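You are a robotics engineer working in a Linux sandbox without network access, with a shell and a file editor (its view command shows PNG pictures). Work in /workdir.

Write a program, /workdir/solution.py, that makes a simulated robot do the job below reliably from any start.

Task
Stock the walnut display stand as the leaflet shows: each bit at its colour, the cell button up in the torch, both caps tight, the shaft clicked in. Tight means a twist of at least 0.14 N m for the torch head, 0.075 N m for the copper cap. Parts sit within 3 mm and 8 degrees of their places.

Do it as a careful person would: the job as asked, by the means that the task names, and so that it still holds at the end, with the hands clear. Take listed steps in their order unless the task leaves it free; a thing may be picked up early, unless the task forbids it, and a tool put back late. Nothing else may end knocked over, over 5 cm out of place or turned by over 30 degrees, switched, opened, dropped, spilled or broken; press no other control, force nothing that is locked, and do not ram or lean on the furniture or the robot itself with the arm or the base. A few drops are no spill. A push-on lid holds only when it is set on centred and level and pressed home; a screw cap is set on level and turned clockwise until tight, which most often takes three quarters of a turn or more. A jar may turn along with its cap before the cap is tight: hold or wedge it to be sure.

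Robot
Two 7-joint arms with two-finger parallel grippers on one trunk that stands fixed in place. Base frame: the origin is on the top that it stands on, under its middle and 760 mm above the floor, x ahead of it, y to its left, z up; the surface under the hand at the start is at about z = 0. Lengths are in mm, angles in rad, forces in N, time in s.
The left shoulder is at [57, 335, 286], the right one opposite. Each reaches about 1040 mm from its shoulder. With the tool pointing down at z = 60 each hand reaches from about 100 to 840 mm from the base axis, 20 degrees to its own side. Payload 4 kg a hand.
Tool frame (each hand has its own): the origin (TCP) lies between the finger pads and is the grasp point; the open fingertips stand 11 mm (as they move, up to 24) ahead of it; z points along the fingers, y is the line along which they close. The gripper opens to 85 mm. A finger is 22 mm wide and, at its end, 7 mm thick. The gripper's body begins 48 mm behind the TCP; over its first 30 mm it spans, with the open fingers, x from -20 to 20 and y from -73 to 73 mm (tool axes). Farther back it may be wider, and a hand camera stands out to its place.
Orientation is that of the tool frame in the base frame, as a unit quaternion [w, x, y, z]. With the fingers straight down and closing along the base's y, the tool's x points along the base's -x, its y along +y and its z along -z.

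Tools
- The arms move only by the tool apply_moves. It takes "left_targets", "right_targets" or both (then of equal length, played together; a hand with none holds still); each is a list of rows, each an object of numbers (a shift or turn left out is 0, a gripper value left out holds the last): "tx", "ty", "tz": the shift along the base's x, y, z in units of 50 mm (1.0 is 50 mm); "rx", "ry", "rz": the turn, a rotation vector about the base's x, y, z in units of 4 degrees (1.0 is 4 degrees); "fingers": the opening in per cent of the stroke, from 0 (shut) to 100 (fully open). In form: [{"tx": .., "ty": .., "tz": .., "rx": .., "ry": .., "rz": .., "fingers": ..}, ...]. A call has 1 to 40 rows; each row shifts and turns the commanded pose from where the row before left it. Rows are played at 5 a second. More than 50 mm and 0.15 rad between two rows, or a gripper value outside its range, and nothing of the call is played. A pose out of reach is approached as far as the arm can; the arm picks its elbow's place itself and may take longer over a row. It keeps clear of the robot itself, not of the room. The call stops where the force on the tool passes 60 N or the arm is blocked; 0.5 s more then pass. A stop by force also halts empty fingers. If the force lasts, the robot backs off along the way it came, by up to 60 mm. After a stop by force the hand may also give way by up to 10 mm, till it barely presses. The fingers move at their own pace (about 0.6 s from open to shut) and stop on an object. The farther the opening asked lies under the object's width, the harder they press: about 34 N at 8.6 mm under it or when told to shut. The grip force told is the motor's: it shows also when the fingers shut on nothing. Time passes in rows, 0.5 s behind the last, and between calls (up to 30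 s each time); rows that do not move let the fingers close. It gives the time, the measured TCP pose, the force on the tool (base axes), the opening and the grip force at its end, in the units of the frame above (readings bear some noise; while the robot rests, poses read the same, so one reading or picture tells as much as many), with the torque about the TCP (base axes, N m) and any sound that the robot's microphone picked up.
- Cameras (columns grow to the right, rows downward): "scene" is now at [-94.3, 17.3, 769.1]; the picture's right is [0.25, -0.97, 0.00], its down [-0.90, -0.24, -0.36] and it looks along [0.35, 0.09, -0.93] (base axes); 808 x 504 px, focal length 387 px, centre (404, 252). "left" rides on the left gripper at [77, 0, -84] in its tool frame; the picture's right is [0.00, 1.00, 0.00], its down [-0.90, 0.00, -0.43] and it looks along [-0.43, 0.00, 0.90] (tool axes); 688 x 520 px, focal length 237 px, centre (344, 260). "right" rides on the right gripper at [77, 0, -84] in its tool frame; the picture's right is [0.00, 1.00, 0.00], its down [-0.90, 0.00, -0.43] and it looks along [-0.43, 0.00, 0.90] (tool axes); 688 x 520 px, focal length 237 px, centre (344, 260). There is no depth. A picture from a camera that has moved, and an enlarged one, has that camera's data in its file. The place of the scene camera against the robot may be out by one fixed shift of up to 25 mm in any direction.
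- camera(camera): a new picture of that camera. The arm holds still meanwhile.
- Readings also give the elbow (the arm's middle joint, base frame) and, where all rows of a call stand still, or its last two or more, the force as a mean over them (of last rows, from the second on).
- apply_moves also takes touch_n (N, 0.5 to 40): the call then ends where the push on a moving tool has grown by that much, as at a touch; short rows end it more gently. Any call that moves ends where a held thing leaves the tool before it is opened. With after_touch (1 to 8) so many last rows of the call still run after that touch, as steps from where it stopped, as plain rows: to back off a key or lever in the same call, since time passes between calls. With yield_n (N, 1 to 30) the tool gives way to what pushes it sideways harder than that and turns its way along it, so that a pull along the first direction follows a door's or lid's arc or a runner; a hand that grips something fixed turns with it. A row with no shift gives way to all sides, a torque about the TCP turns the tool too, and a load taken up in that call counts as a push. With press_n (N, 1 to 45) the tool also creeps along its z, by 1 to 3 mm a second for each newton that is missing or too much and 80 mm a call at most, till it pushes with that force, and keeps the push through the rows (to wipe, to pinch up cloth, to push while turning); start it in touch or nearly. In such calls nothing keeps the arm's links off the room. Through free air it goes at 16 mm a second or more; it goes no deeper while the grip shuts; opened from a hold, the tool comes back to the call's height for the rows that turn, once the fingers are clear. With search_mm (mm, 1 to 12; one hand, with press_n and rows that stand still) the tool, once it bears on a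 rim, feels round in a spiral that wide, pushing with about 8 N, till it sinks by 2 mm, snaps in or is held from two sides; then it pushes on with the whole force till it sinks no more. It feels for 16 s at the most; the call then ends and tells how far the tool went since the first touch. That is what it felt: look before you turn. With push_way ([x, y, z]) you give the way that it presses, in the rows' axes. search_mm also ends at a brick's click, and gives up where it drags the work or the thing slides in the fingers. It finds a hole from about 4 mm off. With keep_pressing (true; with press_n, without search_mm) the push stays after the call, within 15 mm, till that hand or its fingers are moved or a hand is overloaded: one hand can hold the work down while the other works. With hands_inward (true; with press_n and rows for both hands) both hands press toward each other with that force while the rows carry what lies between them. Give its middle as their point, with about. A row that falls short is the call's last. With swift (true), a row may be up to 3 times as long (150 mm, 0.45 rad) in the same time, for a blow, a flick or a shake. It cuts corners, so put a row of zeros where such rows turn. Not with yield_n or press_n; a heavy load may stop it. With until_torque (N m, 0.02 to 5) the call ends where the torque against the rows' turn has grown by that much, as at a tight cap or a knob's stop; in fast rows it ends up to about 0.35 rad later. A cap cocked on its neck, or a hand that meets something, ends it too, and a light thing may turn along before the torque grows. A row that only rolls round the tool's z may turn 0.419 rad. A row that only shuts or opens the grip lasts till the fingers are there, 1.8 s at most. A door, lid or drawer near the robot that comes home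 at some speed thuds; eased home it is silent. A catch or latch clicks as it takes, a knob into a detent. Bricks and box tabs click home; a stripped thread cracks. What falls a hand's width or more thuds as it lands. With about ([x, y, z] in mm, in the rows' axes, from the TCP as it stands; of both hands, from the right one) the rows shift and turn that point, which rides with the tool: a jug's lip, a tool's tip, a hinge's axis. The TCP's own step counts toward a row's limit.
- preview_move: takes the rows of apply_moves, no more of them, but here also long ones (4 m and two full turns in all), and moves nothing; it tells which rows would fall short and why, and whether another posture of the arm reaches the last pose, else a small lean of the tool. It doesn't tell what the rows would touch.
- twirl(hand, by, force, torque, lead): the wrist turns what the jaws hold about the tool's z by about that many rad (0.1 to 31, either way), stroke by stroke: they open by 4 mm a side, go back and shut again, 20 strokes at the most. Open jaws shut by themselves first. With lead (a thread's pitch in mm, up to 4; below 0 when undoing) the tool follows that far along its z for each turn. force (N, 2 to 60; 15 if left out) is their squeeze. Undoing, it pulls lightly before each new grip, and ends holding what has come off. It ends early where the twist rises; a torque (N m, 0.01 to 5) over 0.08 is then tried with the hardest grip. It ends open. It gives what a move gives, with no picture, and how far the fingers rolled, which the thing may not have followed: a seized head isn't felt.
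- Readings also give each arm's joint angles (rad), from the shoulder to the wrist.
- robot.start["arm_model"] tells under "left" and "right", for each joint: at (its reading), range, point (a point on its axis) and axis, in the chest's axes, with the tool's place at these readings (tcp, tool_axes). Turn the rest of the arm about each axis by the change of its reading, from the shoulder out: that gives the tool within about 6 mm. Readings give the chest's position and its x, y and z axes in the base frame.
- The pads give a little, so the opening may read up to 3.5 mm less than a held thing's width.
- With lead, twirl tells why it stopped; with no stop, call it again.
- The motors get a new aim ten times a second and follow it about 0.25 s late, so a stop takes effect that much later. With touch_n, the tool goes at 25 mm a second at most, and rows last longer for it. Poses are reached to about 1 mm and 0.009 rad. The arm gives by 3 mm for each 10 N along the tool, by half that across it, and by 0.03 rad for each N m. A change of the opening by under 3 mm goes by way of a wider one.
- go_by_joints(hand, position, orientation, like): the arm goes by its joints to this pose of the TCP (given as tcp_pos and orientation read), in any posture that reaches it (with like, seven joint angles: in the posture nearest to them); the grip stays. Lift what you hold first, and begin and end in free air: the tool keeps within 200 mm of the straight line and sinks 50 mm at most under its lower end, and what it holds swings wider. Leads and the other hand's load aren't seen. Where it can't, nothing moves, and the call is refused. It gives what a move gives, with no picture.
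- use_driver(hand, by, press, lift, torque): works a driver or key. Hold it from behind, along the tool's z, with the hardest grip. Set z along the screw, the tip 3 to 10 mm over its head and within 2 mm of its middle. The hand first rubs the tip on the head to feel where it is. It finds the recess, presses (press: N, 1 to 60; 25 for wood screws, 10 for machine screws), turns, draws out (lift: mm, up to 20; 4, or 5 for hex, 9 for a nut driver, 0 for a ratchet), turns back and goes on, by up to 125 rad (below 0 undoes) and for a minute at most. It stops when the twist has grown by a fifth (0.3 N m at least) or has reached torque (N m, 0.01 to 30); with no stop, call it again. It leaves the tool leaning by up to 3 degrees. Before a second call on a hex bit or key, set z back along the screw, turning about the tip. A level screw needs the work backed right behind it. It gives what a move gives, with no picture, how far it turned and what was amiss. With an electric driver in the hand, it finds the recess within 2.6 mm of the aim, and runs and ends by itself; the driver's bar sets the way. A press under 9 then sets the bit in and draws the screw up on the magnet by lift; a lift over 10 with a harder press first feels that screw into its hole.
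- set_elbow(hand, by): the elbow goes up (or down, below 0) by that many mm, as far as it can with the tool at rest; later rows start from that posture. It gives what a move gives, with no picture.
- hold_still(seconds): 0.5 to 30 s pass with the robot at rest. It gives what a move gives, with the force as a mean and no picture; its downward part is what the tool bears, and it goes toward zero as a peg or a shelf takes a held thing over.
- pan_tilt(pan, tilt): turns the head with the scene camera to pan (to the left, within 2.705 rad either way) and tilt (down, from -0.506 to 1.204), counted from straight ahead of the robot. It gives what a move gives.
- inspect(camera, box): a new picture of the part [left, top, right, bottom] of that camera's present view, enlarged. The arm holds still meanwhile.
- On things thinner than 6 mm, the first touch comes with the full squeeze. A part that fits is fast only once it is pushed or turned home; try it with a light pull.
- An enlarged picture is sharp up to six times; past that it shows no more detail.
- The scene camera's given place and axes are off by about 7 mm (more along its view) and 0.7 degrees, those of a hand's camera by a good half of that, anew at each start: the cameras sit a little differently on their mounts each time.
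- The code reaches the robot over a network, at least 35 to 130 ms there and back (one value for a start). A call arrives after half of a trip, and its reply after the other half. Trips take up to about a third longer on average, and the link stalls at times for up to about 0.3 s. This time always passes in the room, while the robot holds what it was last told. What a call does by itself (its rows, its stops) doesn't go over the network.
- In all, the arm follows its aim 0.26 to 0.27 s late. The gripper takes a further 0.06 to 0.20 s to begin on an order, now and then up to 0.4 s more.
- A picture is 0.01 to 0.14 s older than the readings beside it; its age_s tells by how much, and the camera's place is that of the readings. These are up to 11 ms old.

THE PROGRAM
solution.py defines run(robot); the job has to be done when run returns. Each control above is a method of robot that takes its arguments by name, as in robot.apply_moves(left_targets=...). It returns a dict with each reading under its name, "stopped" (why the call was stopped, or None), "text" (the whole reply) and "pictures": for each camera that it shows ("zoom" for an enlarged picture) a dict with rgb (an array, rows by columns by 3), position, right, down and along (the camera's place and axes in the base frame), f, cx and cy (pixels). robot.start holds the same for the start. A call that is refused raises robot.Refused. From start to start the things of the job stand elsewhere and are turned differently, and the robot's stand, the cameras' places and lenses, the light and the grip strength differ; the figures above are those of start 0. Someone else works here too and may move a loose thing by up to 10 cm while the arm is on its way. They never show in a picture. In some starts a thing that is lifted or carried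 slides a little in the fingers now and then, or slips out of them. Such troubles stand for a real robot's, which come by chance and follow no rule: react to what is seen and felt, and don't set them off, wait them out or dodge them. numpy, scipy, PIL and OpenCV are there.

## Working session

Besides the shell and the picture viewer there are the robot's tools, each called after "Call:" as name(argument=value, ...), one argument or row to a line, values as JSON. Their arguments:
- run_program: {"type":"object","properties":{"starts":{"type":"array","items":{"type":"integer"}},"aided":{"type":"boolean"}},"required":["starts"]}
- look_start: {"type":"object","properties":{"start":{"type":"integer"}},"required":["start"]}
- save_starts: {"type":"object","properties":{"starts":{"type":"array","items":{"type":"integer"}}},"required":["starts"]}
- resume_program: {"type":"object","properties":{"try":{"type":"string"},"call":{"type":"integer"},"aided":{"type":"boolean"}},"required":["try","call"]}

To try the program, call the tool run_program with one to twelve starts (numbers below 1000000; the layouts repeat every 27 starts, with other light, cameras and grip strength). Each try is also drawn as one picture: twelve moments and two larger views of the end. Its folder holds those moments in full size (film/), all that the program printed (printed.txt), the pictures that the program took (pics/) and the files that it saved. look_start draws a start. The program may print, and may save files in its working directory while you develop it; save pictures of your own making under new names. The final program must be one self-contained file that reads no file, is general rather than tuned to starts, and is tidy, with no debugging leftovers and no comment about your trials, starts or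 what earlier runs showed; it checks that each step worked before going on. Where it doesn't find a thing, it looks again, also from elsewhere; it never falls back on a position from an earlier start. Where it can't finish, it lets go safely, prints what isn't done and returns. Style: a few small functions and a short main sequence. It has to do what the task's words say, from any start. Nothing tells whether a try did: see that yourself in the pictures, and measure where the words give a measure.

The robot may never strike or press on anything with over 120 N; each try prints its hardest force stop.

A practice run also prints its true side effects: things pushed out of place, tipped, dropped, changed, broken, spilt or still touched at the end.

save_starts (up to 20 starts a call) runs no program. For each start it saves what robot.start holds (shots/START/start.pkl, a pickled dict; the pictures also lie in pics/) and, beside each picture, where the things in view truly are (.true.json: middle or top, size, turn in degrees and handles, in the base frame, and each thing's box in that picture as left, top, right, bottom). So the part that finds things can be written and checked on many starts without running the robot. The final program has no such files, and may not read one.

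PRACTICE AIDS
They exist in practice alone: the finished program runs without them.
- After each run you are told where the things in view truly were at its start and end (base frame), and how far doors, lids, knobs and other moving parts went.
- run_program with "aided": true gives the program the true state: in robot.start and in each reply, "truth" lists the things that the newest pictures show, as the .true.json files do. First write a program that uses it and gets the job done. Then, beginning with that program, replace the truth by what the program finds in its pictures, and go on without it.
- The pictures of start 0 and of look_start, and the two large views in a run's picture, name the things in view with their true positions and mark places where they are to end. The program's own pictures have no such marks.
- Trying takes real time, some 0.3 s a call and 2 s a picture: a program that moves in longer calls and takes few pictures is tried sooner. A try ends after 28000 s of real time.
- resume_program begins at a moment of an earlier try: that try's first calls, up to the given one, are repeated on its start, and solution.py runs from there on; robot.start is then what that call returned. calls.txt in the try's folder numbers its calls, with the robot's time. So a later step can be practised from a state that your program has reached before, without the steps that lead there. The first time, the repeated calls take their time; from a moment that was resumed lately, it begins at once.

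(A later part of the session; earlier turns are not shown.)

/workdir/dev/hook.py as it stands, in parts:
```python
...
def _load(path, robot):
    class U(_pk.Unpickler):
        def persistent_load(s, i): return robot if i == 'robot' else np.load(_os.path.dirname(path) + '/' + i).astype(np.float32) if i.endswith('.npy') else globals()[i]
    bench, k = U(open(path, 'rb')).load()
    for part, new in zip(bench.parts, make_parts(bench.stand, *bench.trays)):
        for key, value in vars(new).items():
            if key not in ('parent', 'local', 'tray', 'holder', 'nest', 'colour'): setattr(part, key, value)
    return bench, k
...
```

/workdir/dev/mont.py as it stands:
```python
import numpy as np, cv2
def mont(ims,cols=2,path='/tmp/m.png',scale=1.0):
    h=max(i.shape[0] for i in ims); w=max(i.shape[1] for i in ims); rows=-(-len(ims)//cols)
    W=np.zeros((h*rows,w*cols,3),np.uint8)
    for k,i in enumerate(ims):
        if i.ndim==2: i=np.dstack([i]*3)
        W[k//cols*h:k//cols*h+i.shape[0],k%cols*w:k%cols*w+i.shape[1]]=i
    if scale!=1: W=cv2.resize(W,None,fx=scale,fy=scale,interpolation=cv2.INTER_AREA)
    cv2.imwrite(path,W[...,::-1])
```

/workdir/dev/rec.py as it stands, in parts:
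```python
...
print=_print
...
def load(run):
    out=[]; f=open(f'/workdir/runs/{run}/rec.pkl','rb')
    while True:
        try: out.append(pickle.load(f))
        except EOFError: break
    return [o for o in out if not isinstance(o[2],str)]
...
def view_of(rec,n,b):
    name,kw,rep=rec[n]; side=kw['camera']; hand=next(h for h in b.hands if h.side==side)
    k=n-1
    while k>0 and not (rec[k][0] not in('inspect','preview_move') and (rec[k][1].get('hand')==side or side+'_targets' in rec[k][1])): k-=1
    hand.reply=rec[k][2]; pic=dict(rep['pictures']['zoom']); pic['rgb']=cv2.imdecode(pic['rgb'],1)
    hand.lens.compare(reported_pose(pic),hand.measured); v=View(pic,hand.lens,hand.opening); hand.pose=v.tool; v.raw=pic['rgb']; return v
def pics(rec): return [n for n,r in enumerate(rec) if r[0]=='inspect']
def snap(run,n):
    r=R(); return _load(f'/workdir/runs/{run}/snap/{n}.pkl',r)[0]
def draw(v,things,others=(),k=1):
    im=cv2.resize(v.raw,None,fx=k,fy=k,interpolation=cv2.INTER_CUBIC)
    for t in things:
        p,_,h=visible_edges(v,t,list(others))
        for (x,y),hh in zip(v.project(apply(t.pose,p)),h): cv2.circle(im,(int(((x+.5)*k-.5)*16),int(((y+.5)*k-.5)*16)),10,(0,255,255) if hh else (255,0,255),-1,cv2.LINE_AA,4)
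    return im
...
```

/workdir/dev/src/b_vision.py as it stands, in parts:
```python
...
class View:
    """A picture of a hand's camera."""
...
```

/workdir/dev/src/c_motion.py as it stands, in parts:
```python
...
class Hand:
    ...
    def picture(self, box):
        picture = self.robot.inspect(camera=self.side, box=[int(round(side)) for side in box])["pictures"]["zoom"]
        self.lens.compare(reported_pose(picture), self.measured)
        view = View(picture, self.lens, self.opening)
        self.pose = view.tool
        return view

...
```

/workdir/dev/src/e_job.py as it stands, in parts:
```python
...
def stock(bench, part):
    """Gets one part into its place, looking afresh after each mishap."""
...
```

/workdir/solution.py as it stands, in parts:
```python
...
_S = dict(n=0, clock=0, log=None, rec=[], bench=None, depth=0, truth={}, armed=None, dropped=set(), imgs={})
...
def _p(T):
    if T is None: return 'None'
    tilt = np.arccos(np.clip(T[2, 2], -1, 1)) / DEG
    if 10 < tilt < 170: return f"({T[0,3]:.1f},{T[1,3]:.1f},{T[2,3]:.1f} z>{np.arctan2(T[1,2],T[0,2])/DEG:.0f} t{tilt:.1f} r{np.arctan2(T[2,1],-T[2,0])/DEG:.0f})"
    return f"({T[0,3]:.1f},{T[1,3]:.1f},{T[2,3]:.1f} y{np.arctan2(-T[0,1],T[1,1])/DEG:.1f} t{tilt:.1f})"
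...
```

Call:
run_program(
  starts=[0,6,20,5],
  aided=true,
)

```text
start 0: the program ran to its end; ended at 1934 s after 630 calls; force stops 0; side effects: none; picture: runs/019_start0/film.png
truly, at the start (base frame, mm): walnut display stand middle [248.0, 17.0, 16.0], turned -93.0 degrees; torch barrel middle [329.0, -155.0, 41.0], turned -90.0 degrees; driver handle middle [313.0, 297.0, 44.0], turned -80.0 degrees; copper capsule middle [247.0, -290.0, 26.0], turned 109.0 degrees; pocket pen middle [315.0, -227.0, 65.0], turned -90.0 degrees; mini pry bar middle [335.0, -255.0, 55.0], turned -90.0 degrees; purple cell middle [477.0, -236.0, 33.0], turned 121.0 degrees; bit rail middle [198.0, 244.0, 27.0], turned -80.0 degrees; long red bit middle [238.0, 251.0, 30.0], turned -80.0 degrees; long orange bit middle [283.0, 217.0, 30.0], turned -80.0 degrees; long yellow bit middle [268.0, 299.0, 30.0], turned -80.0 degrees; long green bit middle [231.0, 293.0, 30.0], turned -80.0 degrees; long blue bit middle [275.0, 258.0, 30.0], turned -80.0 degrees; long white bit middle [245.0, 210.0, 30.0], turned -80.0 degrees; brass compass middle [217.0, -171.0, 28.0], turned -90.0 degrees; brass token middle [215.0, -242.0, 23.0], turned -90.0 degrees
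truly, at the end (base frame, mm): walnut display stand middle [248.0, 17.0, 16.0], turned -93.0 degrees; torch barrel middle [281.0, 117.0, 46.0], turned -153.0 degrees; driver handle middle [279.0, 66.0, 49.0], turned -153.0 degrees; copper capsule middle [276.0, 15.0, 36.0], turned 142.0 degrees; pocket pen middle [315.0, -227.0, 65.0], turned -90.0 degrees; mini pry bar middle [335.0, -255.0, 55.0], turned -90.0 degrees; bit rail middle [197.0, 244.0, 27.0], turned -80.0 degrees; long red bit middle [237.0, 251.0, 30.0], turned -80.0 degrees; long orange bit middle [282.0, 217.0, 30.0], turned -80.0 degrees; long yellow bit middle [267.0, 299.0, 30.0], turned -80.0 degrees; long green bit middle [230.0, 293.0, 30.0], turned -80.0 degrees; long blue bit middle [275.0, 258.0, 30.0], turned -80.0 degrees; long white bit middle [245.0, 210.0, 30.0], turned -80.0 degrees; brass compass middle [217.0, -171.0, 28.0], turned -90.0 degrees; brass token middle [215.0, -242.0, 23.0], turned -90.0 degrees; torch head middle [281.0, 117.0, 92.0], turned -69.0 degrees
366s Not seen so far: driver handle
544s copper capsule: the copper capsule was missed by the fingers
756s cell: the cell does not go in
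759s cell: the cell is not where it was
1126s torch head: the torch head is not where it was
1188s torch head: the torch head is not where it was
1480s torch head: the torch head is not tight
1644s torch head: the torch head is not tight
1798s torch head: the torch head is not tight
1934s torch head: the torch head is not tight
RuntimeError('too many mishaps')

start 6: the program ran to its end; ended at 1004 s after 412 calls; force stops 0; side effects: none; picture: runs/019_start6/film.png
truly, at the start (base frame, mm): walnut display stand middle [260.0, 78.0, 16.0], turned -99.0 degrees; torch barrel middle [400.0, -178.0, 36.0], turned -88.0 degrees; driver handle middle [498.0, 349.0, 39.0], turned -54.0 degrees; copper capsule middle [156.0, -191.0, 9.0], turned -114.0 degrees; pocket pen middle [315.0, -177.0, 65.0], turned -90.0 degrees; mini pry bar middle [335.0, -205.0, 55.0], turned -89.0 degrees; purple cell middle [433.0, -137.0, 33.0], turned 6.0 degrees; bit rail middle [188.0, 307.0, 27.0], turned -89.0 degrees; long red bit middle [229.0, 307.0, 30.0], turned -89.0 degrees; long orange bit middle [268.0, 266.0, 30.0], turned -89.0 degrees; long yellow bit middle [266.0, 350.0, 30.0], turned -89.0 degrees; long green bit middle [228.0, 349.0, 30.0], turned -89.0 degrees; long blue bit middle [267.0, 308.0, 30.0], turned -89.0 degrees; long white bit middle [230.0, 265.0, 30.0], turned -89.0 degrees; brass compass middle [217.0, -121.0, 28.0], turned -90.0 degrees; brass token middle [215.0, -191.0, 23.0], turned -90.0 degrees
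truly, at the end (base frame, mm): walnut display stand middle [260.0, 78.0, 16.0], turned -99.0 degrees; torch barrel middle [304.0, 175.0, 46.0], turned -42.0 degrees; driver handle middle [361.0, 134.0, 11.0], turned 12.0 degrees; copper capsule middle [287.0, 74.0, 36.0], turned 17.0 degrees; pocket pen middle [280.0, 26.0, 70.0], turned 33.0 degrees; mini pry bar middle [272.0, -25.0, 60.0], turned -99.0 degrees; bit rail middle [242.0, 136.0, 34.0], turned -99.0 degrees; long red bit middle [253.0, 188.0, 54.0], turned -84.0 degrees; long orange bit middle [190.0, 222.0, 3.0], turned -112.0 degrees; long yellow bit middle [266.0, 350.0, 30.0], turned -89.0 degrees; long green bit middle [228.0, 349.0, 30.0], turned -89.0 degrees; long blue bit middle [267.0, 308.0, 30.0], turned -89.0 degrees; long white bit middle [230.0, 265.0, 30.0], turned -89.0 degrees; brass compass middle [217.0, -121.0, 28.0], turned -90.0 degrees; brass token middle [215.0, -191.0, 23.0], turned -90.0 degrees; torch head middle [304.0, 175.0, 89.0], turned -116.0 degrees
270s driver handle: no hand can take the driver handle to its place
270s driver handle: no hand can take the driver handle to its place
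270s driver handle: no hand can take the driver handle to its place
270s driver handle: no hand can take the driver handle to its place
270s driver handle: no hand can take the driver handle to its place
270s driver handle: no hand can take the driver handle to its place
270s driver handle: no hand can take the driver handle to its place
270s driver handle: no hand can take the driver handle to its place
907s orange bit: the orange bit was missed by the fingers
1004s orange bit: the orange bit was missed by the fingers
RuntimeError('too many mishaps')

start 20: the program ran to its end; ended at 1828 s after 742 calls; force stops 0; side effects: none; picture: runs/019_start20/film.png
truly, at the start (base frame, mm): walnut display stand middle [194.0, 151.0, 16.0], turned -92.0 degrees; torch barrel middle [279.0, -55.0, 41.0], turned -90.0 degrees; driver handle middle [283.0, 407.0, 44.0], turned -90.0 degrees; copper capsule middle [135.0, -231.0, 26.0], turned -170.0 degrees; pocket pen middle [265.0, -127.0, 65.0], turned -90.0 degrees; mini pry bar middle [285.0, -155.0, 55.0], turned -90.0 degrees; purple cell middle [388.0, -109.0, 33.0], turned 11.0 degrees; bit rail middle [160.0, 375.0, 27.0], turned -90.0 degrees; long red bit middle [201.0, 375.0, 30.0], turned -90.0 degrees; long orange bit middle [239.0, 333.0, 30.0], turned -90.0 degrees; long yellow bit middle [239.0, 417.0, 30.0], turned -90.0 degrees; long green bit middle [201.0, 417.0, 30.0], turned -90.0 degrees; long blue bit middle [239.0, 375.0, 30.0], turned -90.0 degrees; long white bit middle [201.0, 333.0, 30.0], turned -90.0 degrees; brass compass middle [167.0, -71.0, 28.0], turned -90.0 degrees; brass token middle [165.0, -142.0, 23.0], turned -90.0 degrees
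truly, at the end (base frame, mm): walnut display stand middle [194.0, 151.0, 16.0], turned -92.0 degrees; torch barrel middle [226.0, 252.0, 46.0], turned -96.0 degrees; driver handle middle [224.0, 200.0, 49.0], turned -152.0 degrees; copper capsule middle [222.0, 150.0, 36.0], turned 142.0 degrees; pocket pen middle [220.0, 102.0, 70.0], turned 143.0 degrees; mini pry bar middle [215.0, 51.0, 60.0], turned -92.0 degrees; bit rail middle [374.0, 429.0, 8.0], turned -150.0 degrees; long red bit middle [201.0, 375.0, 30.0], turned -90.0 degrees; long orange bit middle [239.0, 333.0, 30.0], turned -90.0 degrees; long yellow bit middle [239.0, 417.0, 30.0], turned -90.0 degrees; long green bit middle [201.0, 417.0, 30.0], turned -90.0 degrees; long blue bit middle [239.0, 375.0, 30.0], turned -90.0 degrees; long white bit middle [201.0, 333.0, 30.0], turned -90.0 degrees; brass compass middle [165.0, 105.0, 35.0], turned -92.0 degrees; brass token middle [162.0, 49.0, 40.0], turned -92.0 degrees; torch head middle [226.0, 252.0, 89.0], turned -111.0 degrees
162s Not seen so far: leaflet
398s torch barrel: the right hand cannot get there
638s cell: the cell was missed by the fingers
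693s Not seen so far: cell
732s Not seen so far: cell
1082s copper cap: the copper cap is not tight
1828s Not done: bit rail, red bit, orange bit, yellow bit, green bit, blue bit, white bit

start 5: the program ran to its end; ended at 638 s after 291 calls; force stops 0; side effects: none; picture: runs/019_start5/film.png
truly, at the start (base frame, mm): walnut display stand middle [195.0, -11.0, 16.0], turned 118.0 degrees; torch barrel middle [338.0, 121.0, 36.0], turned -64.0 degrees; driver handle middle [375.0, 262.0, 39.0], turned -124.0 degrees; copper capsule middle [449.0, -319.0, 26.0], turned -72.0 degrees; pocket pen middle [314.0, -276.0, 65.0], turned -89.0 degrees; mini pry bar middle [335.0, -304.0, 55.0], turned -89.0 degrees; purple cell middle [389.0, -252.0, 33.0], turned 162.0 degrees; bit rail middle [203.0, 226.0, 27.0], turned -87.0 degrees; long red bit middle [244.0, 228.0, 30.0], turned -87.0 degrees; long orange bit middle [284.0, 188.0, 30.0], turned -87.0 degrees; long yellow bit middle [280.0, 272.0, 30.0], turned -87.0 degrees; long green bit middle [242.0, 270.0, 30.0], turned -87.0 degrees; long blue bit middle [282.0, 230.0, 30.0], turned -87.0 degrees; long white bit middle [246.0, 186.0, 30.0], turned -87.0 degrees; brass compass middle [215.0, -222.0, 28.0], turned -89.0 degrees; brass token middle [214.0, -292.0, 23.0], turned -89.0 degrees
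truly, at the end (base frame, mm): walnut display stand middle [195.0, -11.0, 16.0], turned 118.0 degrees; torch barrel middle [219.0, -114.0, 46.0], turned -62.0 degrees; driver handle middle [194.0, -68.0, 49.0], turned 119.0 degrees; copper capsule middle [170.0, -24.0, 36.0], turned 119.0 degrees; pocket pen middle [314.0, -276.0, 65.0], turned -89.0 degrees; mini pry bar middle [335.0, -304.0, 55.0], turned -89.0 degrees; purple cell middle [384.0, -256.0, 9.0], turned -160.0 degrees; bit rail middle [203.0, 226.0, 27.0], turned -87.0 degrees; long red bit middle [244.0, 228.0, 30.0], turned -87.0 degrees; long orange bit middle [284.0, 188.0, 30.0], turned -87.0 degrees; long yellow bit middle [280.0, 272.0, 30.0], turned -87.0 degrees; long green bit middle [242.0, 270.0, 30.0], turned -87.0 degrees; long blue bit middle [282.0, 230.0, 30.0], turned -87.0 degrees; long white bit middle [246.0, 186.0, 30.0], turned -87.0 degrees; brass compass middle [215.0, -222.0, 28.0], turned -89.0 degrees; brass token middle [214.0, -292.0, 23.0], turned -89.0 degrees
453s cell: the cell does not go in
456s cell: the cell is not where it was
521s Not seen so far: stand
521s Not seen so far: stand
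596s Not seen so far: stand
638s Not done: cell, copper cap, torch head, extension shaft, pen, pry bar, bit rail, red bit, orange bit, yellow bit, green bit, blue bit, white bit, compass, token
```

```bash
cd /workdir/dev; cat > lh <<'E'
#!/bin/bash
# high-level log
W=${W:-190} /workdir/dev/lg "$@" | grep -v '\] [lr] \(apply\|[0-9]\|go_by\)' | grep -v 'preview\|find_board stand\|slide \(beige\|grey\|leaflet\|stand\) *t*r*a*y* 0.[3-9]\|take_aim'
E
chmod +x lh; ./lh 019_start0 44 | head -150
```

```text
[ 53 137.7] examine copper capsule 0.71 sup 0.61 views 3 (247.2,-290.5,45.8 y-130.9 t179.9) TRUE off [ 0.25 -0.45 -5.7 ] tilt 0 yaw 109.0
[ 53 137.7] examine cell 0.70 sup 0.69 views 3 (477.8,-236.2,1.1 y162.1 t0.1) TRUE off [ 0.77 -0.21 -0.14] tilt 0 yaw 121.0
[ 53 137.7] settle copper capsule None (247.2,-290.5,45.8 y-130.9 t179.9) TRUE off [ 0.25 -0.45 -5.7 ] tilt 0 yaw 109.0
[ 53 137.7] settle cell None (477.8,-236.2,0.0 y162.1 t0.0) TRUE off [ 0.77 -0.21 -1.25] tilt 0 yaw 121.0
[ 53 137.7] ===== torch barrel
[ 56 148.6] plan_move torch barrel right cost 2.8 pick(329.4,-155.3,62.0 y30.1 t180.0) put(281.8,117.3,67.0 y27.1 t180.0) span 24.0 to stand drop 0
[ 58 151.4] support ['torch barrel'] 0.59
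[ 62 158.6] FORCED DROP
[ 64 162.0] PRINT torch barrel: the torch barrel slipped out of the fingers
[ 64 162.0] --- survey torch barrel
[ 76 180.9] sightings torch barrel [[354,-11,12]]
[ 87 207.6] examine torch barrel 0.58 sup 0.65 views 5 (346.3,-45.4,12.8 z>78 t90.8 r-30) TRUE off [0.61 0.31 0.36] tilt 90 yaw -12.0
[ 87 207.6] settle torch barrel None (346.3,-45.4,12.0 z>78 t90.0 r-30) TRUE off [0.61 0.31 0. ] tilt 90 yaw -12.0
[ 90 243.0] plan_move torch barrel right cost 21.8 pick(349.4,-9.8,22.3 z>-12 t152.0 r-0) put(130.0,24.3,22.3 z>-90 t152.0 r-0) span 71.0 to None drop 0
[ 92 246.2] refit torch barrel 0.54 (346.5,-44.8,12.0 z>78 t90.0 r-30) TRUE off [0.78 0.92 0. ] tilt 90 yaw -12.0
[ 92 246.2] support ['torch barrel'] 0.54
[ 98 257.3] fit_load torch barrel 0.74 moved [ 0.31 0.3 -0.41] [ 0.12 -0.01 -0.06]
[ 99 260.4] insert torch barrel True off [ 0.63 -0.1 0.82] depth 0
[102 264.8] refit torch barrel 0.67 (94.8,20.2,12.0 z>0 t90.0 r-30) TRUE off [0.34 0.39 0. ] tilt 90 yaw -90.0
[104 264.8] plan_move torch barrel right cost 10.0 pick(156.9,20.5,28.9 z>-180 t155.0 r180) put(265.1,118.4,72.0 z>-3 t115.0 r0) span 27.7 to stand drop 0
[106 270.4] refit torch barrel 0.69 (95.5,19.9,12.0 z>0 t90.0 r-30) TRUE off [0.96 0.1 0. ] tilt 90 yaw -90.0
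[106 270.4] support ['torch barrel'] 0.69
[114 284.6] fit_load torch barrel 0.65 moved [-0.35 -0.1 0.04] [ 0.08 -0.28 -0.16]
[117 287.6] fit_load torch barrel 0.70 moved [ 0.11 -0.05 -0.18] [ 0.04 0.08 -0.09]
[119 291.8] insert torch barrel True off [-0.33 -0.64 0.98] depth 22
[122 295.3] refit torch barrel 0.55 (281.8,117.0,10.0 y-32.6 t0.0) TRUE off [-0.21 0.04 -0.5 ] tilt 0 yaw -153.0
[122 295.3] ===== driver handle
[125 301.0] plan_move driver handle left cost 4.3 pick(316.9,299.9,60.2 z>-140 t165.0 r180) put(282.6,63.5,65.2 z>147 t165.0 r180) span 21.0 to stand drop 0
[127 305.8] support ['driver handle'] 0.57
[131 313.2] FORCED DROP
[133 316.0] PRINT driver handle: the driver handle slipped out of the fingers
[133 316.0] --- survey driver handle
[147 339.8] sightings driver handle [[36,-245,12],[315,-146,21],[506,-406,11]]
[162 366.5] examine driver handle 0.28 sup 0.21 views 5 (355.1,-145.9,19.7 z>179 t91.8 r-151) TRUE off [ 3.64 -442.2 -25.56] tilt 0 yaw -82.0
[162 366.5] examine driver handle 0.28 sup 0.32 views 3 (503.6,-367.5,11.2 z>-89 t88.9 r-100) TRUE off [ 191.49 -702.97 -32.08] tilt 0 yaw -82.0
[162 366.5] PRINT Not seen so far: driver handle
[162 366.5] sightings driver handle [[313,297,57],[260,-338,11]]
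[174 403.6] examine driver handle 0.50 sup 0.38 views 3 (312.9,296.6,21.1 y-21.5 t0.3) TRUE off [ 0.03 -0.28 15.57] tilt 0 yaw -82.0
[174 403.6] examine driver handle 0.40 sup 0.31 views 3 (284.6,-335.6,11.3 z>-178 t89.3 r-91) TRUE off [ -66.83 -634.3 -32.27] tilt 0 yaw -82.0
[174 403.6] settle driver handle None (313.0,296.7,19.0 y-21.5 t0.0) TRUE off [ 0.03 -0.28 13.5 ] tilt 0 yaw -82.0
[177 416.3] plan_move driver handle left cost 3.0 pick(316.1,299.2,74.2 z>-142 t165.0 r-180) put(282.3,63.3,65.2 z>147 t165.0 r180) span 21.0 to stand drop 0
[179 419.4] refit driver handle 0.45 (313.3,297.1,19.0 y-23.0 t0.0) TRUE off [ 0.34 0.1 13.5 ] tilt 0 yaw -82.0
[179 419.4] support ['driver handle'] 0.45
[185 430.1] fit_load driver handle 0.41 moved [0.31 0.19 0.06] [-0.39 0.18 -0.1 ]
[188 435.3] insert driver handle False off [ 0.27 -0.12 14.23] depth 22
[191 437.5] fit_load driver handle 0.60 moved [-2.71 0.05 11.55] [-0.05 -0.08 -0.01]
[194 443.2] insert driver handle True off [-0.31 0.25 2.48] depth 22
[197 446.4] refit driver handle 0.57 (279.5,65.7,10.0 y-92.8 t0.0) TRUE off [ 0.49 -0.34 -0.5 ] tilt 0 yaw -153.0
[197 446.4] ===== copper capsule
[200 475.1] plan_move copper capsule right cost 40.4 pick(252.8,-306.5,29.7 z>109 t135.0 r-0) put(134.4,-125.0,26.8 z>-180 t135.0 r-180) span 17.0 to None drop 0
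[202 479.2] refit copper capsule 0.56 (248.0,-293.0,45.8 y-130.8 t179.9) TRUE off [ 1.01 -2.93 -5.7 ] tilt 0 yaw 109.0
[202 479.2] support ['copper capsule'] 0.56
[208 494.7] fit_load copper capsule 0.37 moved [-0.17 0.04 -0.21] [ 0. -0.14 0. ]
[209 497.6] insert copper capsule True off [-0.65 -1.66 3.3 ] depth 0
[212 500.8] refit copper capsule 0.35 (155.9,-127.6,9.8 z>179 t90.0 r60) TRUE off [0.36 3.84 0.81] tilt 90 yaw 89.0
[217 512.0] plan_move copper capsule left cost 12.1 pick(103.9,-126.7,28.1 z>-1 t145.0 r-180) put(260.4,6.9,61.9 z>27 t125.0 r0) span 17.0 to stand drop 0
[221 528.1] refit copper capsule 0.47 (151.8,-134.8,9.8 z>179 t90.0 r60) TRUE off [-3.7 -3.23 0.81] tilt 90 yaw 89.0
[221 528.1] support ['copper capsule'] 0.47
[223 528.1] plan_move copper capsule left cost 10.3 pick(99.9,-133.7,28.1 z>-1 t145.0 r-180) put(260.4,6.9,61.9 z>27 t125.0 r0) span 17.0 to stand drop 0
[227 534.9] refit copper capsule 0.36 (147.3,-135.8,9.8 z>177 t90.0 r60) TRUE off [-8.12 -3.24 0.81] tilt 90 yaw 89.0
[227 534.9] support ['copper capsule'] 0.36
[232 544.1] PRINT copper capsule: the copper capsule was missed by the fingers
[232 544.1] --- survey copper capsule
[245 569.0] sightings copper capsule [[145,-132,9],[342,-153,36],[50,-248,10]]
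[260 599.1] examine copper capsule 0.54 sup 0.62 views 3 (120.3,-140.3,8.8 z>17 t90.1 r-30) TRUE off [-0.34 0.27 -0.28] tilt 90 yaw 107.0
[260 599.1] examine copper capsule 0.31 sup 0.29 views 5 (346.8,-188.1,20.1 z>90 t90.5 r-86) TRUE off [201.85 -29.63 10.88] tilt 90 yaw 107.0
[260 599.1] settle copper capsule None (120.3,-140.3,8.5 z>17 t90.0 r-30) TRUE off [-0.34 0.27 -0.5 ] tilt 90 yaw 107.0
[263 619.3] plan_move copper capsule right cost 18.1 pick(166.0,-126.1,27.8 z>-163 t145.0 r180) put(285.0,-1.9,57.9 z>117 t125.0 r0) span 19.6 to stand drop 0
[265 622.5] refit copper capsule 0.74 (121.3,-139.9,8.5 z>17 t90.0 r-30) TRUE off [ 0.6 0.7 -0.5] tilt 90 yaw 107.0
[265 622.5] support ['copper capsule'] 0.74
[273 640.8] fit_load copper capsule 0.57 moved [0.11 0.1 0.35] [-0.06 0.05 0.08]
[276 647.1] insert copper capsule True off [-0.51 -0.57 1.14] depth 22
[279 650.5] refit copper capsule 0.61 (276.3,14.0,10.0 y87.3 t0.0) TRUE off [ 0.28 -1.01 -0.5 ] tilt 0 yaw 147.0
[279 650.5] ===== cell
[281 650.5] plan_move cell right cost 2.9 pick(477.8,-236.2,71.3 y-167.9 t180.0) put(281.3,116.7,107.3 y-122.7 t180.0) span 18.0 to torch barrel drop 20
[283 656.4] refit cell 0.69 (477.3,-236.2,0.0 y162.3 t0.0) TRUE off [ 0.29 -0.25 -1.25] tilt 0 yaw 121.0
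[283 656.4] support ['cell'] 0.69
[289 667.1] refit torch barrel 0.55 (281.6,116.4,10.0 y-33.1 t0.0) TRUE off [-0.38 -0.6 -0.5 ] tilt 0 yaw -153.0
[289 667.1] fit_load cell 0.64 moved [ 0.04 -0.09 -0.12] [0.15 0.36 0. ]
[292 670.2] refit torch barrel 0.55 (280.7,115.9,10.0 y-32.4 t0.0) TRUE off [-0.3 -1.1 -0.5] tilt 1 yaw -152.0
[292 670.2] fit_load cell 0.63 moved [ 0.04 -0.11 -0.13] [ 0.17 0.1 -0. ]
[295 672.7] refit torch barrel 0.52 (281.7,116.7,10.0 y-32.3 t0.0) TRUE off [-0.32 -0.32 -0.5 ] tilt 0 yaw -152.0
[295 672.7] fit_load cell 0.63 moved [ 0.08 -0.01 -0.08] [ 0.04 0.08 -0. ]
[298 675.4] refit torch barrel 0.53 (281.6,117.0,10.0 y-32.5 t0.0) TRUE off [-0.44 -0.01 -0.5 ] tilt 0 yaw -152.0
[298 675.4] fit_load cell 0.59 moved [0.32 0.15 0.13] [-0.14 0.21 0. ]
[301 677.8] refit torch barrel 0.52 (281.6,116.8,10.0 y-32.4 t0.0) TRUE off [-0.4 -0.2 -0.5] tilt 0 yaw -153.0
[301 677.8] fit_load cell 0.60 moved [0.04 0.16 0.1 ] [-0.17 0.01 0. ]
[330 710.1] insert cell False off [ 1.9 -1.79 45.04] depth 45
[333 712.3] refit torch barrel 0.50 (281.8,116.8,10.0 y-32.8 t0.0) TRUE off [-0.21 -1.2 -0.5 ] tilt 0 yaw -153.0
[333 712.3] fit_load cell 0.27 moved [-0.57 -0.33 0.07] [ 0.22 -0.4 -0. ]
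[336 715.5] refit torch barrel 0.56 (281.5,116.6,10.0 y-32.6 t0.0) TRUE off [-0.49 -0.35 -0.5 ] tilt 1 yaw -153.0
[336 715.5] fit_load cell 0.41 moved [ 0.35 -0.24 -0.01] [ 0.21 0.33 -0. ]
[339 718.1] refit torch barrel 0.55 (281.4,117.2,10.0 y-32.7 t0.0) TRUE off [-0.59 0.19 -0.5 ] tilt 0 yaw -153.0
[339 718.1] fit_load cell 0.40 moved [-0.14 -0.06 0.03] [ 0.07 -0.12 -0. ]
[342 720.6] refit torch barrel 0.56 (281.3,116.9,10.0 y-32.8 t0.0) TRUE off [-0.69 -0.06 -0.5 ] tilt 0 yaw -153.0
[342 720.6] fit_load cell 0.39 moved [ 0.41 -0.02 0. ] [ 0.02 0.36 -0. ]
[345 723.1] refit torch barrel 0.59 (281.3,116.8,10.0 y-32.9 t0.0) TRUE off [ 0.25 -0.23 -0.5 ] tilt 0 yaw -153.0
[345 723.1] fit_load cell 0.34 moved [0.35 0.01 0. ] [ 0.04 0.19 -0. ]
[364 744.3] insert cell False off [-0.2 4.63 42.84] depth 45
[367 750.0] fit_load cell 0.31 moved [-0.07 0.04 4.16] [ 0.03 -0.15 -0. ]
[368 752.7] insert cell True off [ 0.76 0.67 -3.86] depth 0
[370 755.9] PRINT cell: the cell does not go in
[372 755.9] plan_move cell right cost 3.0 pick(477.3,-236.2,71.3 y177.3 t180.0) put(281.3,116.8,107.3 y-152.9 t180.0) span 18.0 to torch barrel drop 20
[374 758.9] refit cell 0.18 (479.7,-239.3,0.0 y165.6 t0.0) TRUE off [-4.32 -5.32 22.75] tilt 90 yaw 104.0
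[374 758.9] PRINT cell: the cell is not where it was
[374 758.9] --- survey cell
[386 781.2] sightings cell [[480,-235,9],[311,-144,19]]
[401 811.9] examine cell 0.52 sup 0.59 views 3 (452.6,-241.7,8.2 z>14 t87.8 r136) TRUE off [-0.64 -0.06 0.48] tilt 90 yaw 104.0
[401 811.9] examine cell 0.30 sup 0.23 views 5 (337.7,-143.2,19.6 z>179 t89.3 r87) TRUE off [-178.04 91.13 11.01] tilt 90 yaw 104.0
[401 811.9] settle cell None (452.5,-241.7,9.0 z>14 t90.0 r136) TRUE off [-0.64 -0.06 -0. ] tilt 90 yaw 104.0
[404 847.7] plan_move cell right cost 22.6 pick(483.4,-234.1,19.9 y104.0 t180.0) put(420.0,-235.0,19.9 y73.6 t180.0) span 63.5 to None drop 0
[406 855.8] refit cell 0.56 (453.1,-241.5,9.0 z>14 t90.0 r136) TRUE off [-0.12 0.44 -0. ] tilt 90 yaw 104.0
[406 855.8] support ['cell'] 0.56
[412 865.2] fit_load cell 0.70 moved [ 0.38 -0.06 -0.25] [0.03 0.11 0. ]
[413 868.6] insert cell True off [-0.2 -0.19 0.77] depth 0
[416 872.0] refit cell 0.59 (389.5,-226.5,9.0 z>-16 t90.0 r136) TRUE off [-0.08 0.55 -0. ] tilt 90 yaw 74.0
[418 872.0] plan_move cell right cost 12.1 pick(454.0,-245.5,28.4 z>164 t155.0 r-180) put(261.8,118.6,103.2 z>-4 t115.0 r0) span 18.0 to torch barrel drop 20
[420 882.5] refit cell 0.59 (390.3,-227.0,9.0 z>-16 t90.0 r136) TRUE off [ 0.8 0.01 -0. ] tilt 90 yaw 74.0
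[420 882.5] support ['cell'] 0.59
[428 898.4] fit_load cell 0.44 moved [ 0.42 0.79 -0.13] [-0.23 0.19 0.49]
[430 903.4] insert cell True off [-0.02 -0.36 -2.39] depth 45
[433 906.6] ===== copper cap
[435 906.6] plan_move copper cap right cost 4.6 pick(271.0,-197.9,48.5 z>-105 t152.0 r0) put(279.3,23.3,87.8 z>-108 t152.0 r0) span 20.0 to copper capsule drop 0
[437 912.4] support ['copper cap'] 0.46
[443 921.5] refit copper capsule 0.46 (276.0,15.7,10.0 y86.5 t0.0) TRUE off [-0.01 0.7 -0.5 ] tilt 0 yaw 147.0
[443 921.5] fit_load copper cap 0.31 moved [-1.05 0.08 0.25] [ 0. -0.32 -0. ]
[446 924.7] refit copper capsule 0.51 (276.3,15.2,10.0 y86.9 t0.0) TRUE off [ 0.28 0.19 -0.5 ] tilt 0 yaw 147.0
[446 924.7] fit_load copper cap 0.42 moved [-0.43 0.07 0.15] [-0.01 0. 0.01]
[449 928.1] fit_load copper cap 0.42 moved [-0.18 0.03 0.08] [-0. -0.09 0. ]
[452 930.7] refit copper capsule 0.50 (275.9,13.7,10.0 y87.5 t0.0) TRUE off [-0.06 -2.31 -1.5 ] tilt 0 yaw 147.0
[452 930.7] fit_load copper cap 0.41 moved [-0.12 -0. 0.1 ] [ 0. 0.02 -0. ]
[454 933.5] insert copper cap True off [-0.07 -0.81 0.67] depth 2.7
[457 936.2] refit copper cap 0.60 (276.1,13.8,58.3 y-92.7 t0.0)
[461 1007.2] r twirl 0 {'by': 24,'torque': 0.12} [276.1,15.8,83.5] F [-0.5,-0.7,-0.7] o 30.0 j7 -3.0 fingers rolled: 17.802 | strokes: 6
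[462 1030.9] r twirl 0 {'by': 24,'torque': 0.12} [275.8,15.7,83.5] F [-0.8,-0.8,0.3] o 30.8 j7 -1.9 fingers rolled: 1.239 | strokes: 3 | stopped: the twist at the wrist rose to the torque as
[465 1033.9] refit copper cap 0.53 (275.9,15.5,55.3 y-92.6 t0.0)
[465 1033.9] ===== torch head
[467 1033.9] plan_move torch head right cost 3.9 pick(275.2,-155.1,51.6 z>-120 t165.0 r0) put(284.3,119.4,111.0 z>-153 t165.0 r0) span 30.0 to torch barrel drop 0
[471 1044.8] support ['torch head'] 0.58
[475 1051.5] FORCED DROP
[477 1054.8] PRINT torch head: the torch head slipped out of the fingers
[477 1054.8] --- survey torch head
[490 1080.0] sightings torch head [[271,-162,34]]
[500 1110.1] examine torch head 0.53 sup 0.59 views 4 (272.0,-160.2,17.7 y82.5 t0.2)
[500 1110.1] settle torch head beige tray (272.5,-159.3,19.0 y-89.9 t0.0)
[503 1122.4] plan_move torch head left cost 3.5 pick(272.5,-159.3,49.6 y-29.9 t180.0) put(280.9,117.1,109.0 y-18.0 t180.0) span 30.0 to torch barrel drop 0
[505 1125.5] support ['torch head'] 0.23
[505 1125.5] PRINT torch head: the torch head is not where it was
[505 1125.5] --- survey torch head
[517 1144.8] sightings torch head [[271,-160,34]]
```

```bash
cd /workdir/dev; ./lh 019_start0 517 | cut -c1-230 | head -60; ./lg 019_start0 283 306 | grep '\] r'; tail -1 ../runs/019_start*/log.txt
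```

```text
[517 1144.8] sightings torch head [[271,-160,34]]
[526 1173.7] examine torch head 0.59 sup 0.63 views 4 (271.8,-160.3,17.9 y-54.4 t0.5)
[526 1173.7] settle torch head beige tray (272.2,-159.1,19.0 y-89.9 t0.0)
[529 1185.0] plan_move torch head left cost 3.5 pick(272.2,-159.1,49.6 y-29.9 t180.0) put(281.1,117.1,109.0 y-18.1 t180.0) span 30.0 to torch barrel drop 0
[531 1188.0] support ['torch head'] 0.25
[531 1188.0] PRINT torch head: the torch head is not where it was
[531 1188.0] --- survey torch head
[543 1206.9] sightings torch head [[272,-162,34],[339,-150,19]]
[557 1241.5] examine torch head 0.57 sup 0.63 views 4 (272.1,-160.0,47.7 y-139.8 t179.8)
[557 1241.5] examine torch head 0.27 sup 0.22 views 5 (351.9,-149.1,28.2 z>178 t114.2 r93)
[557 1241.5] settle torch head None (272.1,-159.9,49.0 y-139.8 t180.0)
[560 1276.8] plan_move torch head left cost 29.4 pick(258.8,-158.8,44.2 z>-5 t125.0 r0) put(119.8,-125.0,28.3 z>-0 t145.0 r180) span 30.0 to None drop 0
[565 1293.1] refit torch head 0.55 (270.1,-159.9,49.0 y-143.3 t180.0)
[565 1293.1] support ['torch head'] 0.55
[571 1308.3] fit_load torch head 0.78 moved [-4.16 -0.03 4.63] [ 0. -0.35 0. ]
[572 1310.7] insert torch head True off [ 0.37 -1.37 -3.32] depth 0
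[575 1314.3] refit torch head 0.44 (116.1,-130.5,15.0 z>2 t90.0 r-45)
[577 1314.3] plan_move torch head left cost 9.8 pick(138.7,-129.6,31.7 z>-178 t155.0 r-180) put(268.6,105.9,101.0 z>42 t115.0 r0) span 30.0 to torch barrel drop 0
[579 1323.5] refit torch head 0.41 (118.2,-133.8,15.0 z>-0 t90.0 r-45)
[579 1323.5] support ['torch head'] 0.41
[587 1338.7] fit_load torch head 0.50 moved [-0.1 -0.05 0.09] [-0. -0.25 0. ]
[589 1342.2] insert torch head True off [ 0.27 0.21 -0.54] depth 2.6
[592 1345.0] refit torch head 0.38 (277.9,114.2,78.4 y-3.5 t0.0)
[596 1417.7] l twirl 0 {'by': 24,'torque': 0.21} [281.6,117.1,113.0] F [0.2,0.4,0.8] o 44.2 j7 3.1 fingers rolled: 17.104 | strokes: 6
[597 1476.8] l twirl 0 {'by': 24,'torque': 0.21} [282.2,117.7,113.3] F [0.4,0.0,0.4] o 44.2 j7 3.1 fingers rolled: 12.566 | strokes: 5
[600 1479.9] refit torch head 0.20 (280.2,115.2,81.7 y-2.6 t0.0)
[600 1479.9] PRINT torch head: the torch head is not tight
[606 1569.2] l twirl 0 {'by': 24,'torque': 0.21} [281.0,115.9,116.5] F [0.2,-0.8,-0.4] o 44.9 j7 3.0 fingers rolled: 17.802 | strokes: 6
[607 1641.3] l twirl 0 {'by': 24,'torque': 0.21} [281.9,117.1,118.9] F [0.2,-1.4,-0.2] o 44.9 j7 3.1 fingers rolled: 15.708 | strokes: 6
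[610 1644.4] refit torch head 0.15 (280.0,114.9,87.3 y-3.6 t0.0)
[610 1644.4] PRINT torch head: the torch head is not tight
[616 1734.8] l twirl 0 {'by': 24,'torque': 0.21} [280.6,116.9,122.8] F [-0.3,-0.2,0.4] o 44.9 j7 3.0 fingers rolled: 16.406 | strokes: 6
[617 1795.0] l twirl 0 {'by': 24,'torque': 0.21} [281.5,116.4,122.6] F [0.5,-0.4,-1.1] o 44.9 j7 3.1 fingers rolled: 12.566 | strokes: 5
[620 1798.0] refit torch head 0.18 (278.2,115.2,91.0 y-3.1 t0.0)
[620 1798.0] PRINT torch head: the torch head is not tight
[626 1886.2] l twirl 0 {'by': 24,'torque': 0.21} [281.9,115.7,126.4] F [0.3,-0.1,0.1] o 43.6 j7 2.5 fingers rolled: 17.977 | strokes: 6
[627 1931.2] l twirl 0 {'by': 24,'torque': 0.21} [278.3,116.8,130.8] F [-0.4,0.6,-0.4] o 0.0 j7 0.6 fingers rolled: 6.807 | strokes: 3 | stopped: the grip shut on nothing
[630 1934.2] refit torch head 0.35 (279.3,112.7,99.2 y-2.8 t0.0)
[630 1934.2] PRINT torch head: the torch head is not tight
[630 1934.2] Traceback (most recent call last):
<run_path>.Mishap: the torch head is not tight
During handling of the above exception,another exception occurred:
RuntimeError: too many mishaps
[630 1934.2] real 4297 cpu 426
[283 656.4] refit cell 0.69 (477.3,-236.2,0.0 y162.3 t0.0) TRUE off [ 0.29 -0.25 -1.25] tilt 0 yaw 121.0
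[284 658.3] r 3 [477.5,-236.2,96.0] F [-1.2,-1.1,-0.1] o 26.9 j7 -0.0 
[285 659.9] r 5 {'touch_n': 4} [475.6,-236.6,72.0] F [-0.7,0.8,-0.9] o 26.9 j7 -0.0 
[286 661.2] r 1 [476.2,-236.3,72.6] F [0.3,-0.1,0.3] o 17.9 j7 -0.0 
[287 662.4] r 3 [476.2,-234.9,92.5] F [-0.4,0.8,-0.3] o 17.9 j7 -0.0 
[288 667.1] r 19 [280.2,115.4,174.1] F [0.9,0.8,-0.2] o 17.9 j7 -0.3 
[289 667.1] refit torch barrel 0.55 (281.6,116.4,10.0 y-33.1 t0.0) TRUE off [-0.38 -0.6 -0.5 ] tilt 0 yaw -153.0
[290 669.0] r 3 [280.1,115.6,155.8] F [0.3,-0.3,-0.5] o 17.9 j7 -0.3 
[291 670.2] r 13 {'touch_n': 5} [280.0,116.0,153.2] F [0.0,-0.1,-0.2] o 17.9 j7 -0.3 @ 3: TOUCH
[292 670.2] refit torch barrel 0.55 (280.7,115.9,10.0 y-32.4 t0.0) TRUE off [-0.3 -1.1 -0.5] tilt 1 yaw -152.0
[293 671.5] r 1 [280.3,114.8,155.3] F [-0.4,0.1,-0.1] o 17.9 j7 -0.3 
[294 672.7] r 13 {'touch_n': 5} [280.6,115.0,153.4] F [-0.1,-0.4,-0.6] o 17.9 j7 -0.3 @ 3: TOUCH
[295 672.7] refit torch barrel 0.52 (281.7,116.7,10.0 y-32.3 t0.0) TRUE off [-0.32 -0.32 -0.5 ] tilt 0 yaw -152.0
[296 674.1] r 1 [280.9,116.3,155.1] F [0.3,0.1,0.0] o 17.9 j7 -0.3 
[297 675.4] r 13 {'touch_n': 5} [281.4,116.3,152.9] F [-0.8,0.4,-0.5] o 17.9 j7 -0.3 @ 3: TOUCH
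[298 675.4] refit torch barrel 0.53 (281.6,117.0,10.0 y-32.5 t0.0) TRUE off [-0.44 -0.01 -0.5 ] tilt 0 yaw -152.0
[299 676.6] r 1 [281.2,116.4,155.2] F [0.1,-0.8,0.1] o 17.9 j7 -0.3 
[300 677.8] r 13 {'touch_n': 5} [281.4,116.4,153.1] F [-0.8,-0.4,0.9] o 17.9 j7 -0.3 @ 3: TOUCH
[301 677.8] refit torch barrel 0.52 (281.6,116.8,10.0 y-32.4 t0.0) TRUE off [-0.4 -0.2 -0.5] tilt 0 yaw -153.0
[302 679.1] r 1 [282.5,116.6,156.1] F [-0.4,0.0,-0.6] o 17.9 j7 -0.3 
[303 680.3] r 13 {'touch_n': 5} [282.8,116.5,153.1] F [0.2,-0.3,0.3] o 17.9 j7 -0.3 @ 3: TOUCH
[304 681.1] r 1 [281.4,117.0,155.1] F [0.2,0.1,-0.8] o 17.9 j7 -0.3 
[305 682.4] r 13 {'touch_n': 5} [281.5,117.3,153.0] F [-0.3,-0.8,-0.4] o 17.9 j7 -0.3 @ 3: TOUCH
[306 683.3] r 1 [280.6,118.1,156.3] F [-0.6,0.1,0.2] o 17.9 j7 -0.3 tail: option used in invalid context -- 1
```

```bash
cd /workdir/dev; cat > a.py <<'E'
exec(open('rec.py').read())
rec=load('019_start0'); b=snap('019_start0',279); P=pics(rec)
ims=[view_of(rec,n,b).raw for n in P if n in (283,289,292,295,298,301)]
mont(ims,cols=3,scale=0.8)
E
python3 a.py
```

```text
(no output)
```

View /tmp/m.png

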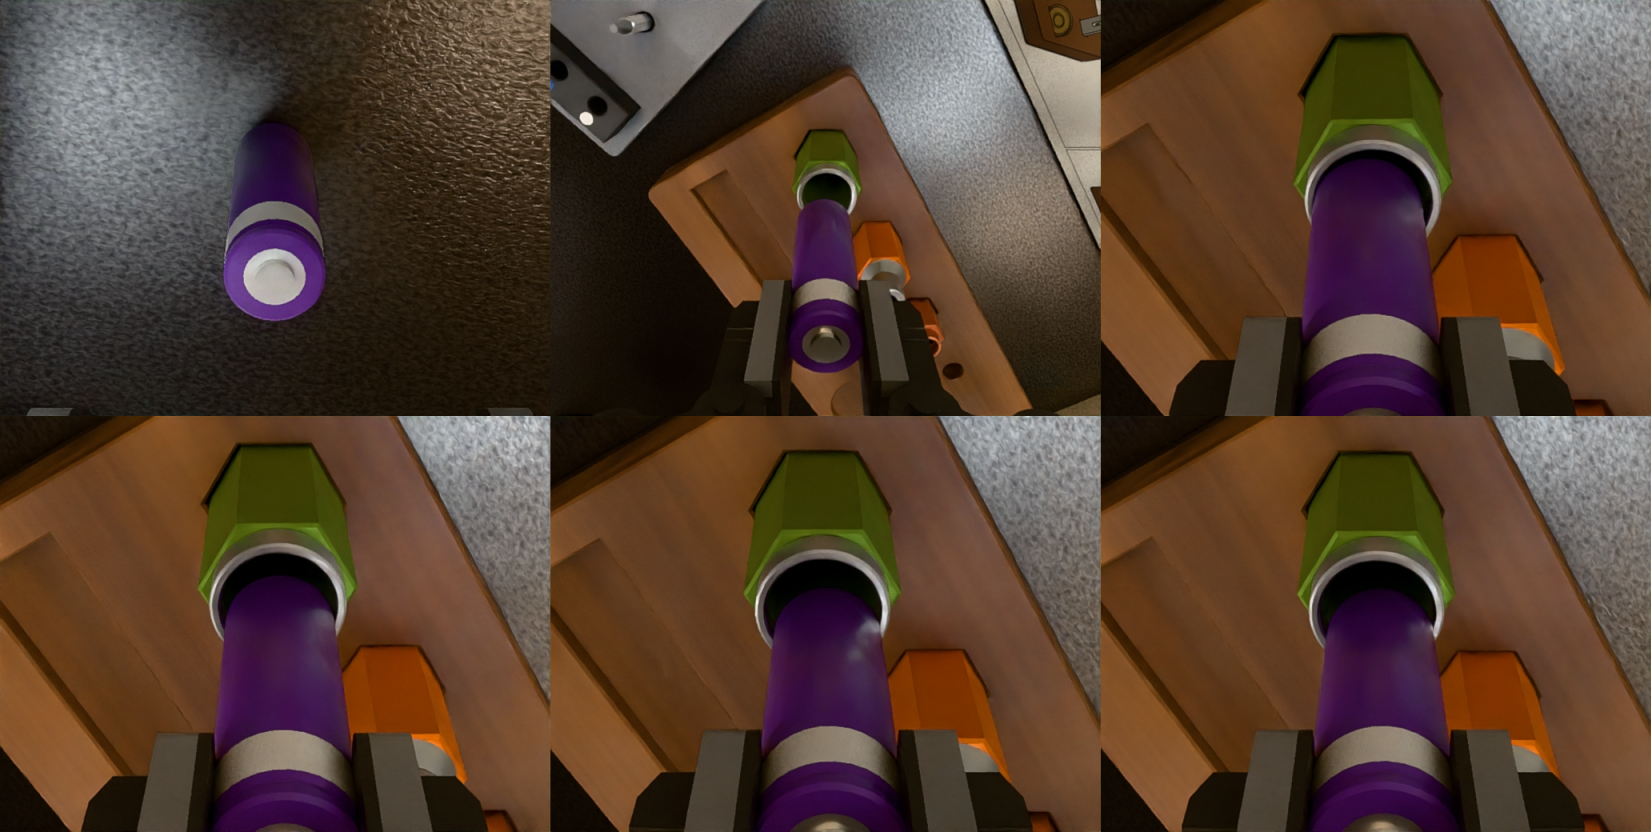

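```bash
cd /workdir/dev; cat >> rec.py <<'E'
class Stop(BaseException): pass
class Fake:
    """gives the recorded replies in turn; state(n, fn) hooks can look at the bench"""
    class Refused(Exception): pass
    def __init__(s,rec,n,stop): s.rec,s.n,s.stop=rec,n,stop; s.start=rec[0][2]
    def __getattr__(s,name):
        def f(**kw):
            if s.n>=s.stop: raise Stop()
            if name=='preview_move' and s.rec[s.n+1][0]!=name: return {'text':''}
            while s.rec[s.n+1][0]=='preview_move' and name!='preview_move': s.n+=1
            s.n+=1; a,_,r=s.rec[s.n]; _S['n']=s.n
            if a!=name: print('replay diverges at',s.n,a,name); raise Stop()
            r=dict(r); r['pictures']={k:{**v,'rgb':cv2.imdecode(v['rgb'],1)} for k,v in r['pictures'].items()}
            tr=r.get('truth') or {}
            for t in tr.get('things',[]): _S['truth'][t['name']]=t
            return r
        return f
_vi=View.__init__
def _vinit(s,picture,*a): _vi(s,picture,*a); s.raw=np.asarray(picture['rgb'])
View.__init__=_vinit
def replay(run,n,stop,log=False):
    rec=load(run); fake=Fake(rec,n,stop); b,k=_load(f'/workdir/runs/{run}/snap/{n}.pkl',fake)
    _S['log']=sys.stdout if log else None; _S['bench']=b
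    try:
        for p in b.parts[k:]: stock(b,p)
    except Stop: pass
    _S['log']=None
    return b
def after(name,fn):
    f=globals()[name]
    def g(*a,**k): r=f(*a,**k); fn(r,*a,**k); return r
    globals()[name]=g
E
cat > a.py <<'E'
exec(open('rec.py').read())
ims=[]
def show(r,v,p,o,s): ims.append(draw(v,[p,p.holder],o,k=1.4)); print(_p(p.local),_p(p.pose))
after('fit_load',show)
b=replay('019_start0',279,298)
mont([ims[0],ims[2]],cols=2)
E
python3 a.py
```

```text
Traceback (most recent call last):
  File "/workdir/dev/a.py", line 5, in <module>
    b=replay('019_start0',279,298)
  File "<string>", line 73, in replay
  File "<string>", line 1841, in g
  File "<string>", line 1765, in stock
  File "<string>", line 1714, in carry
  File "<string>", line 1602, in approach
  File "<string>", line 1841, in g
  File "<string>", line 1305, in plan_move
  File "<string>", line 1305, in <genexpr>
  File "<string>", line 1026, in can_reach
  File "<string>", line 63, in f
AttributeError: 'list' object has no attribute 'get'
```

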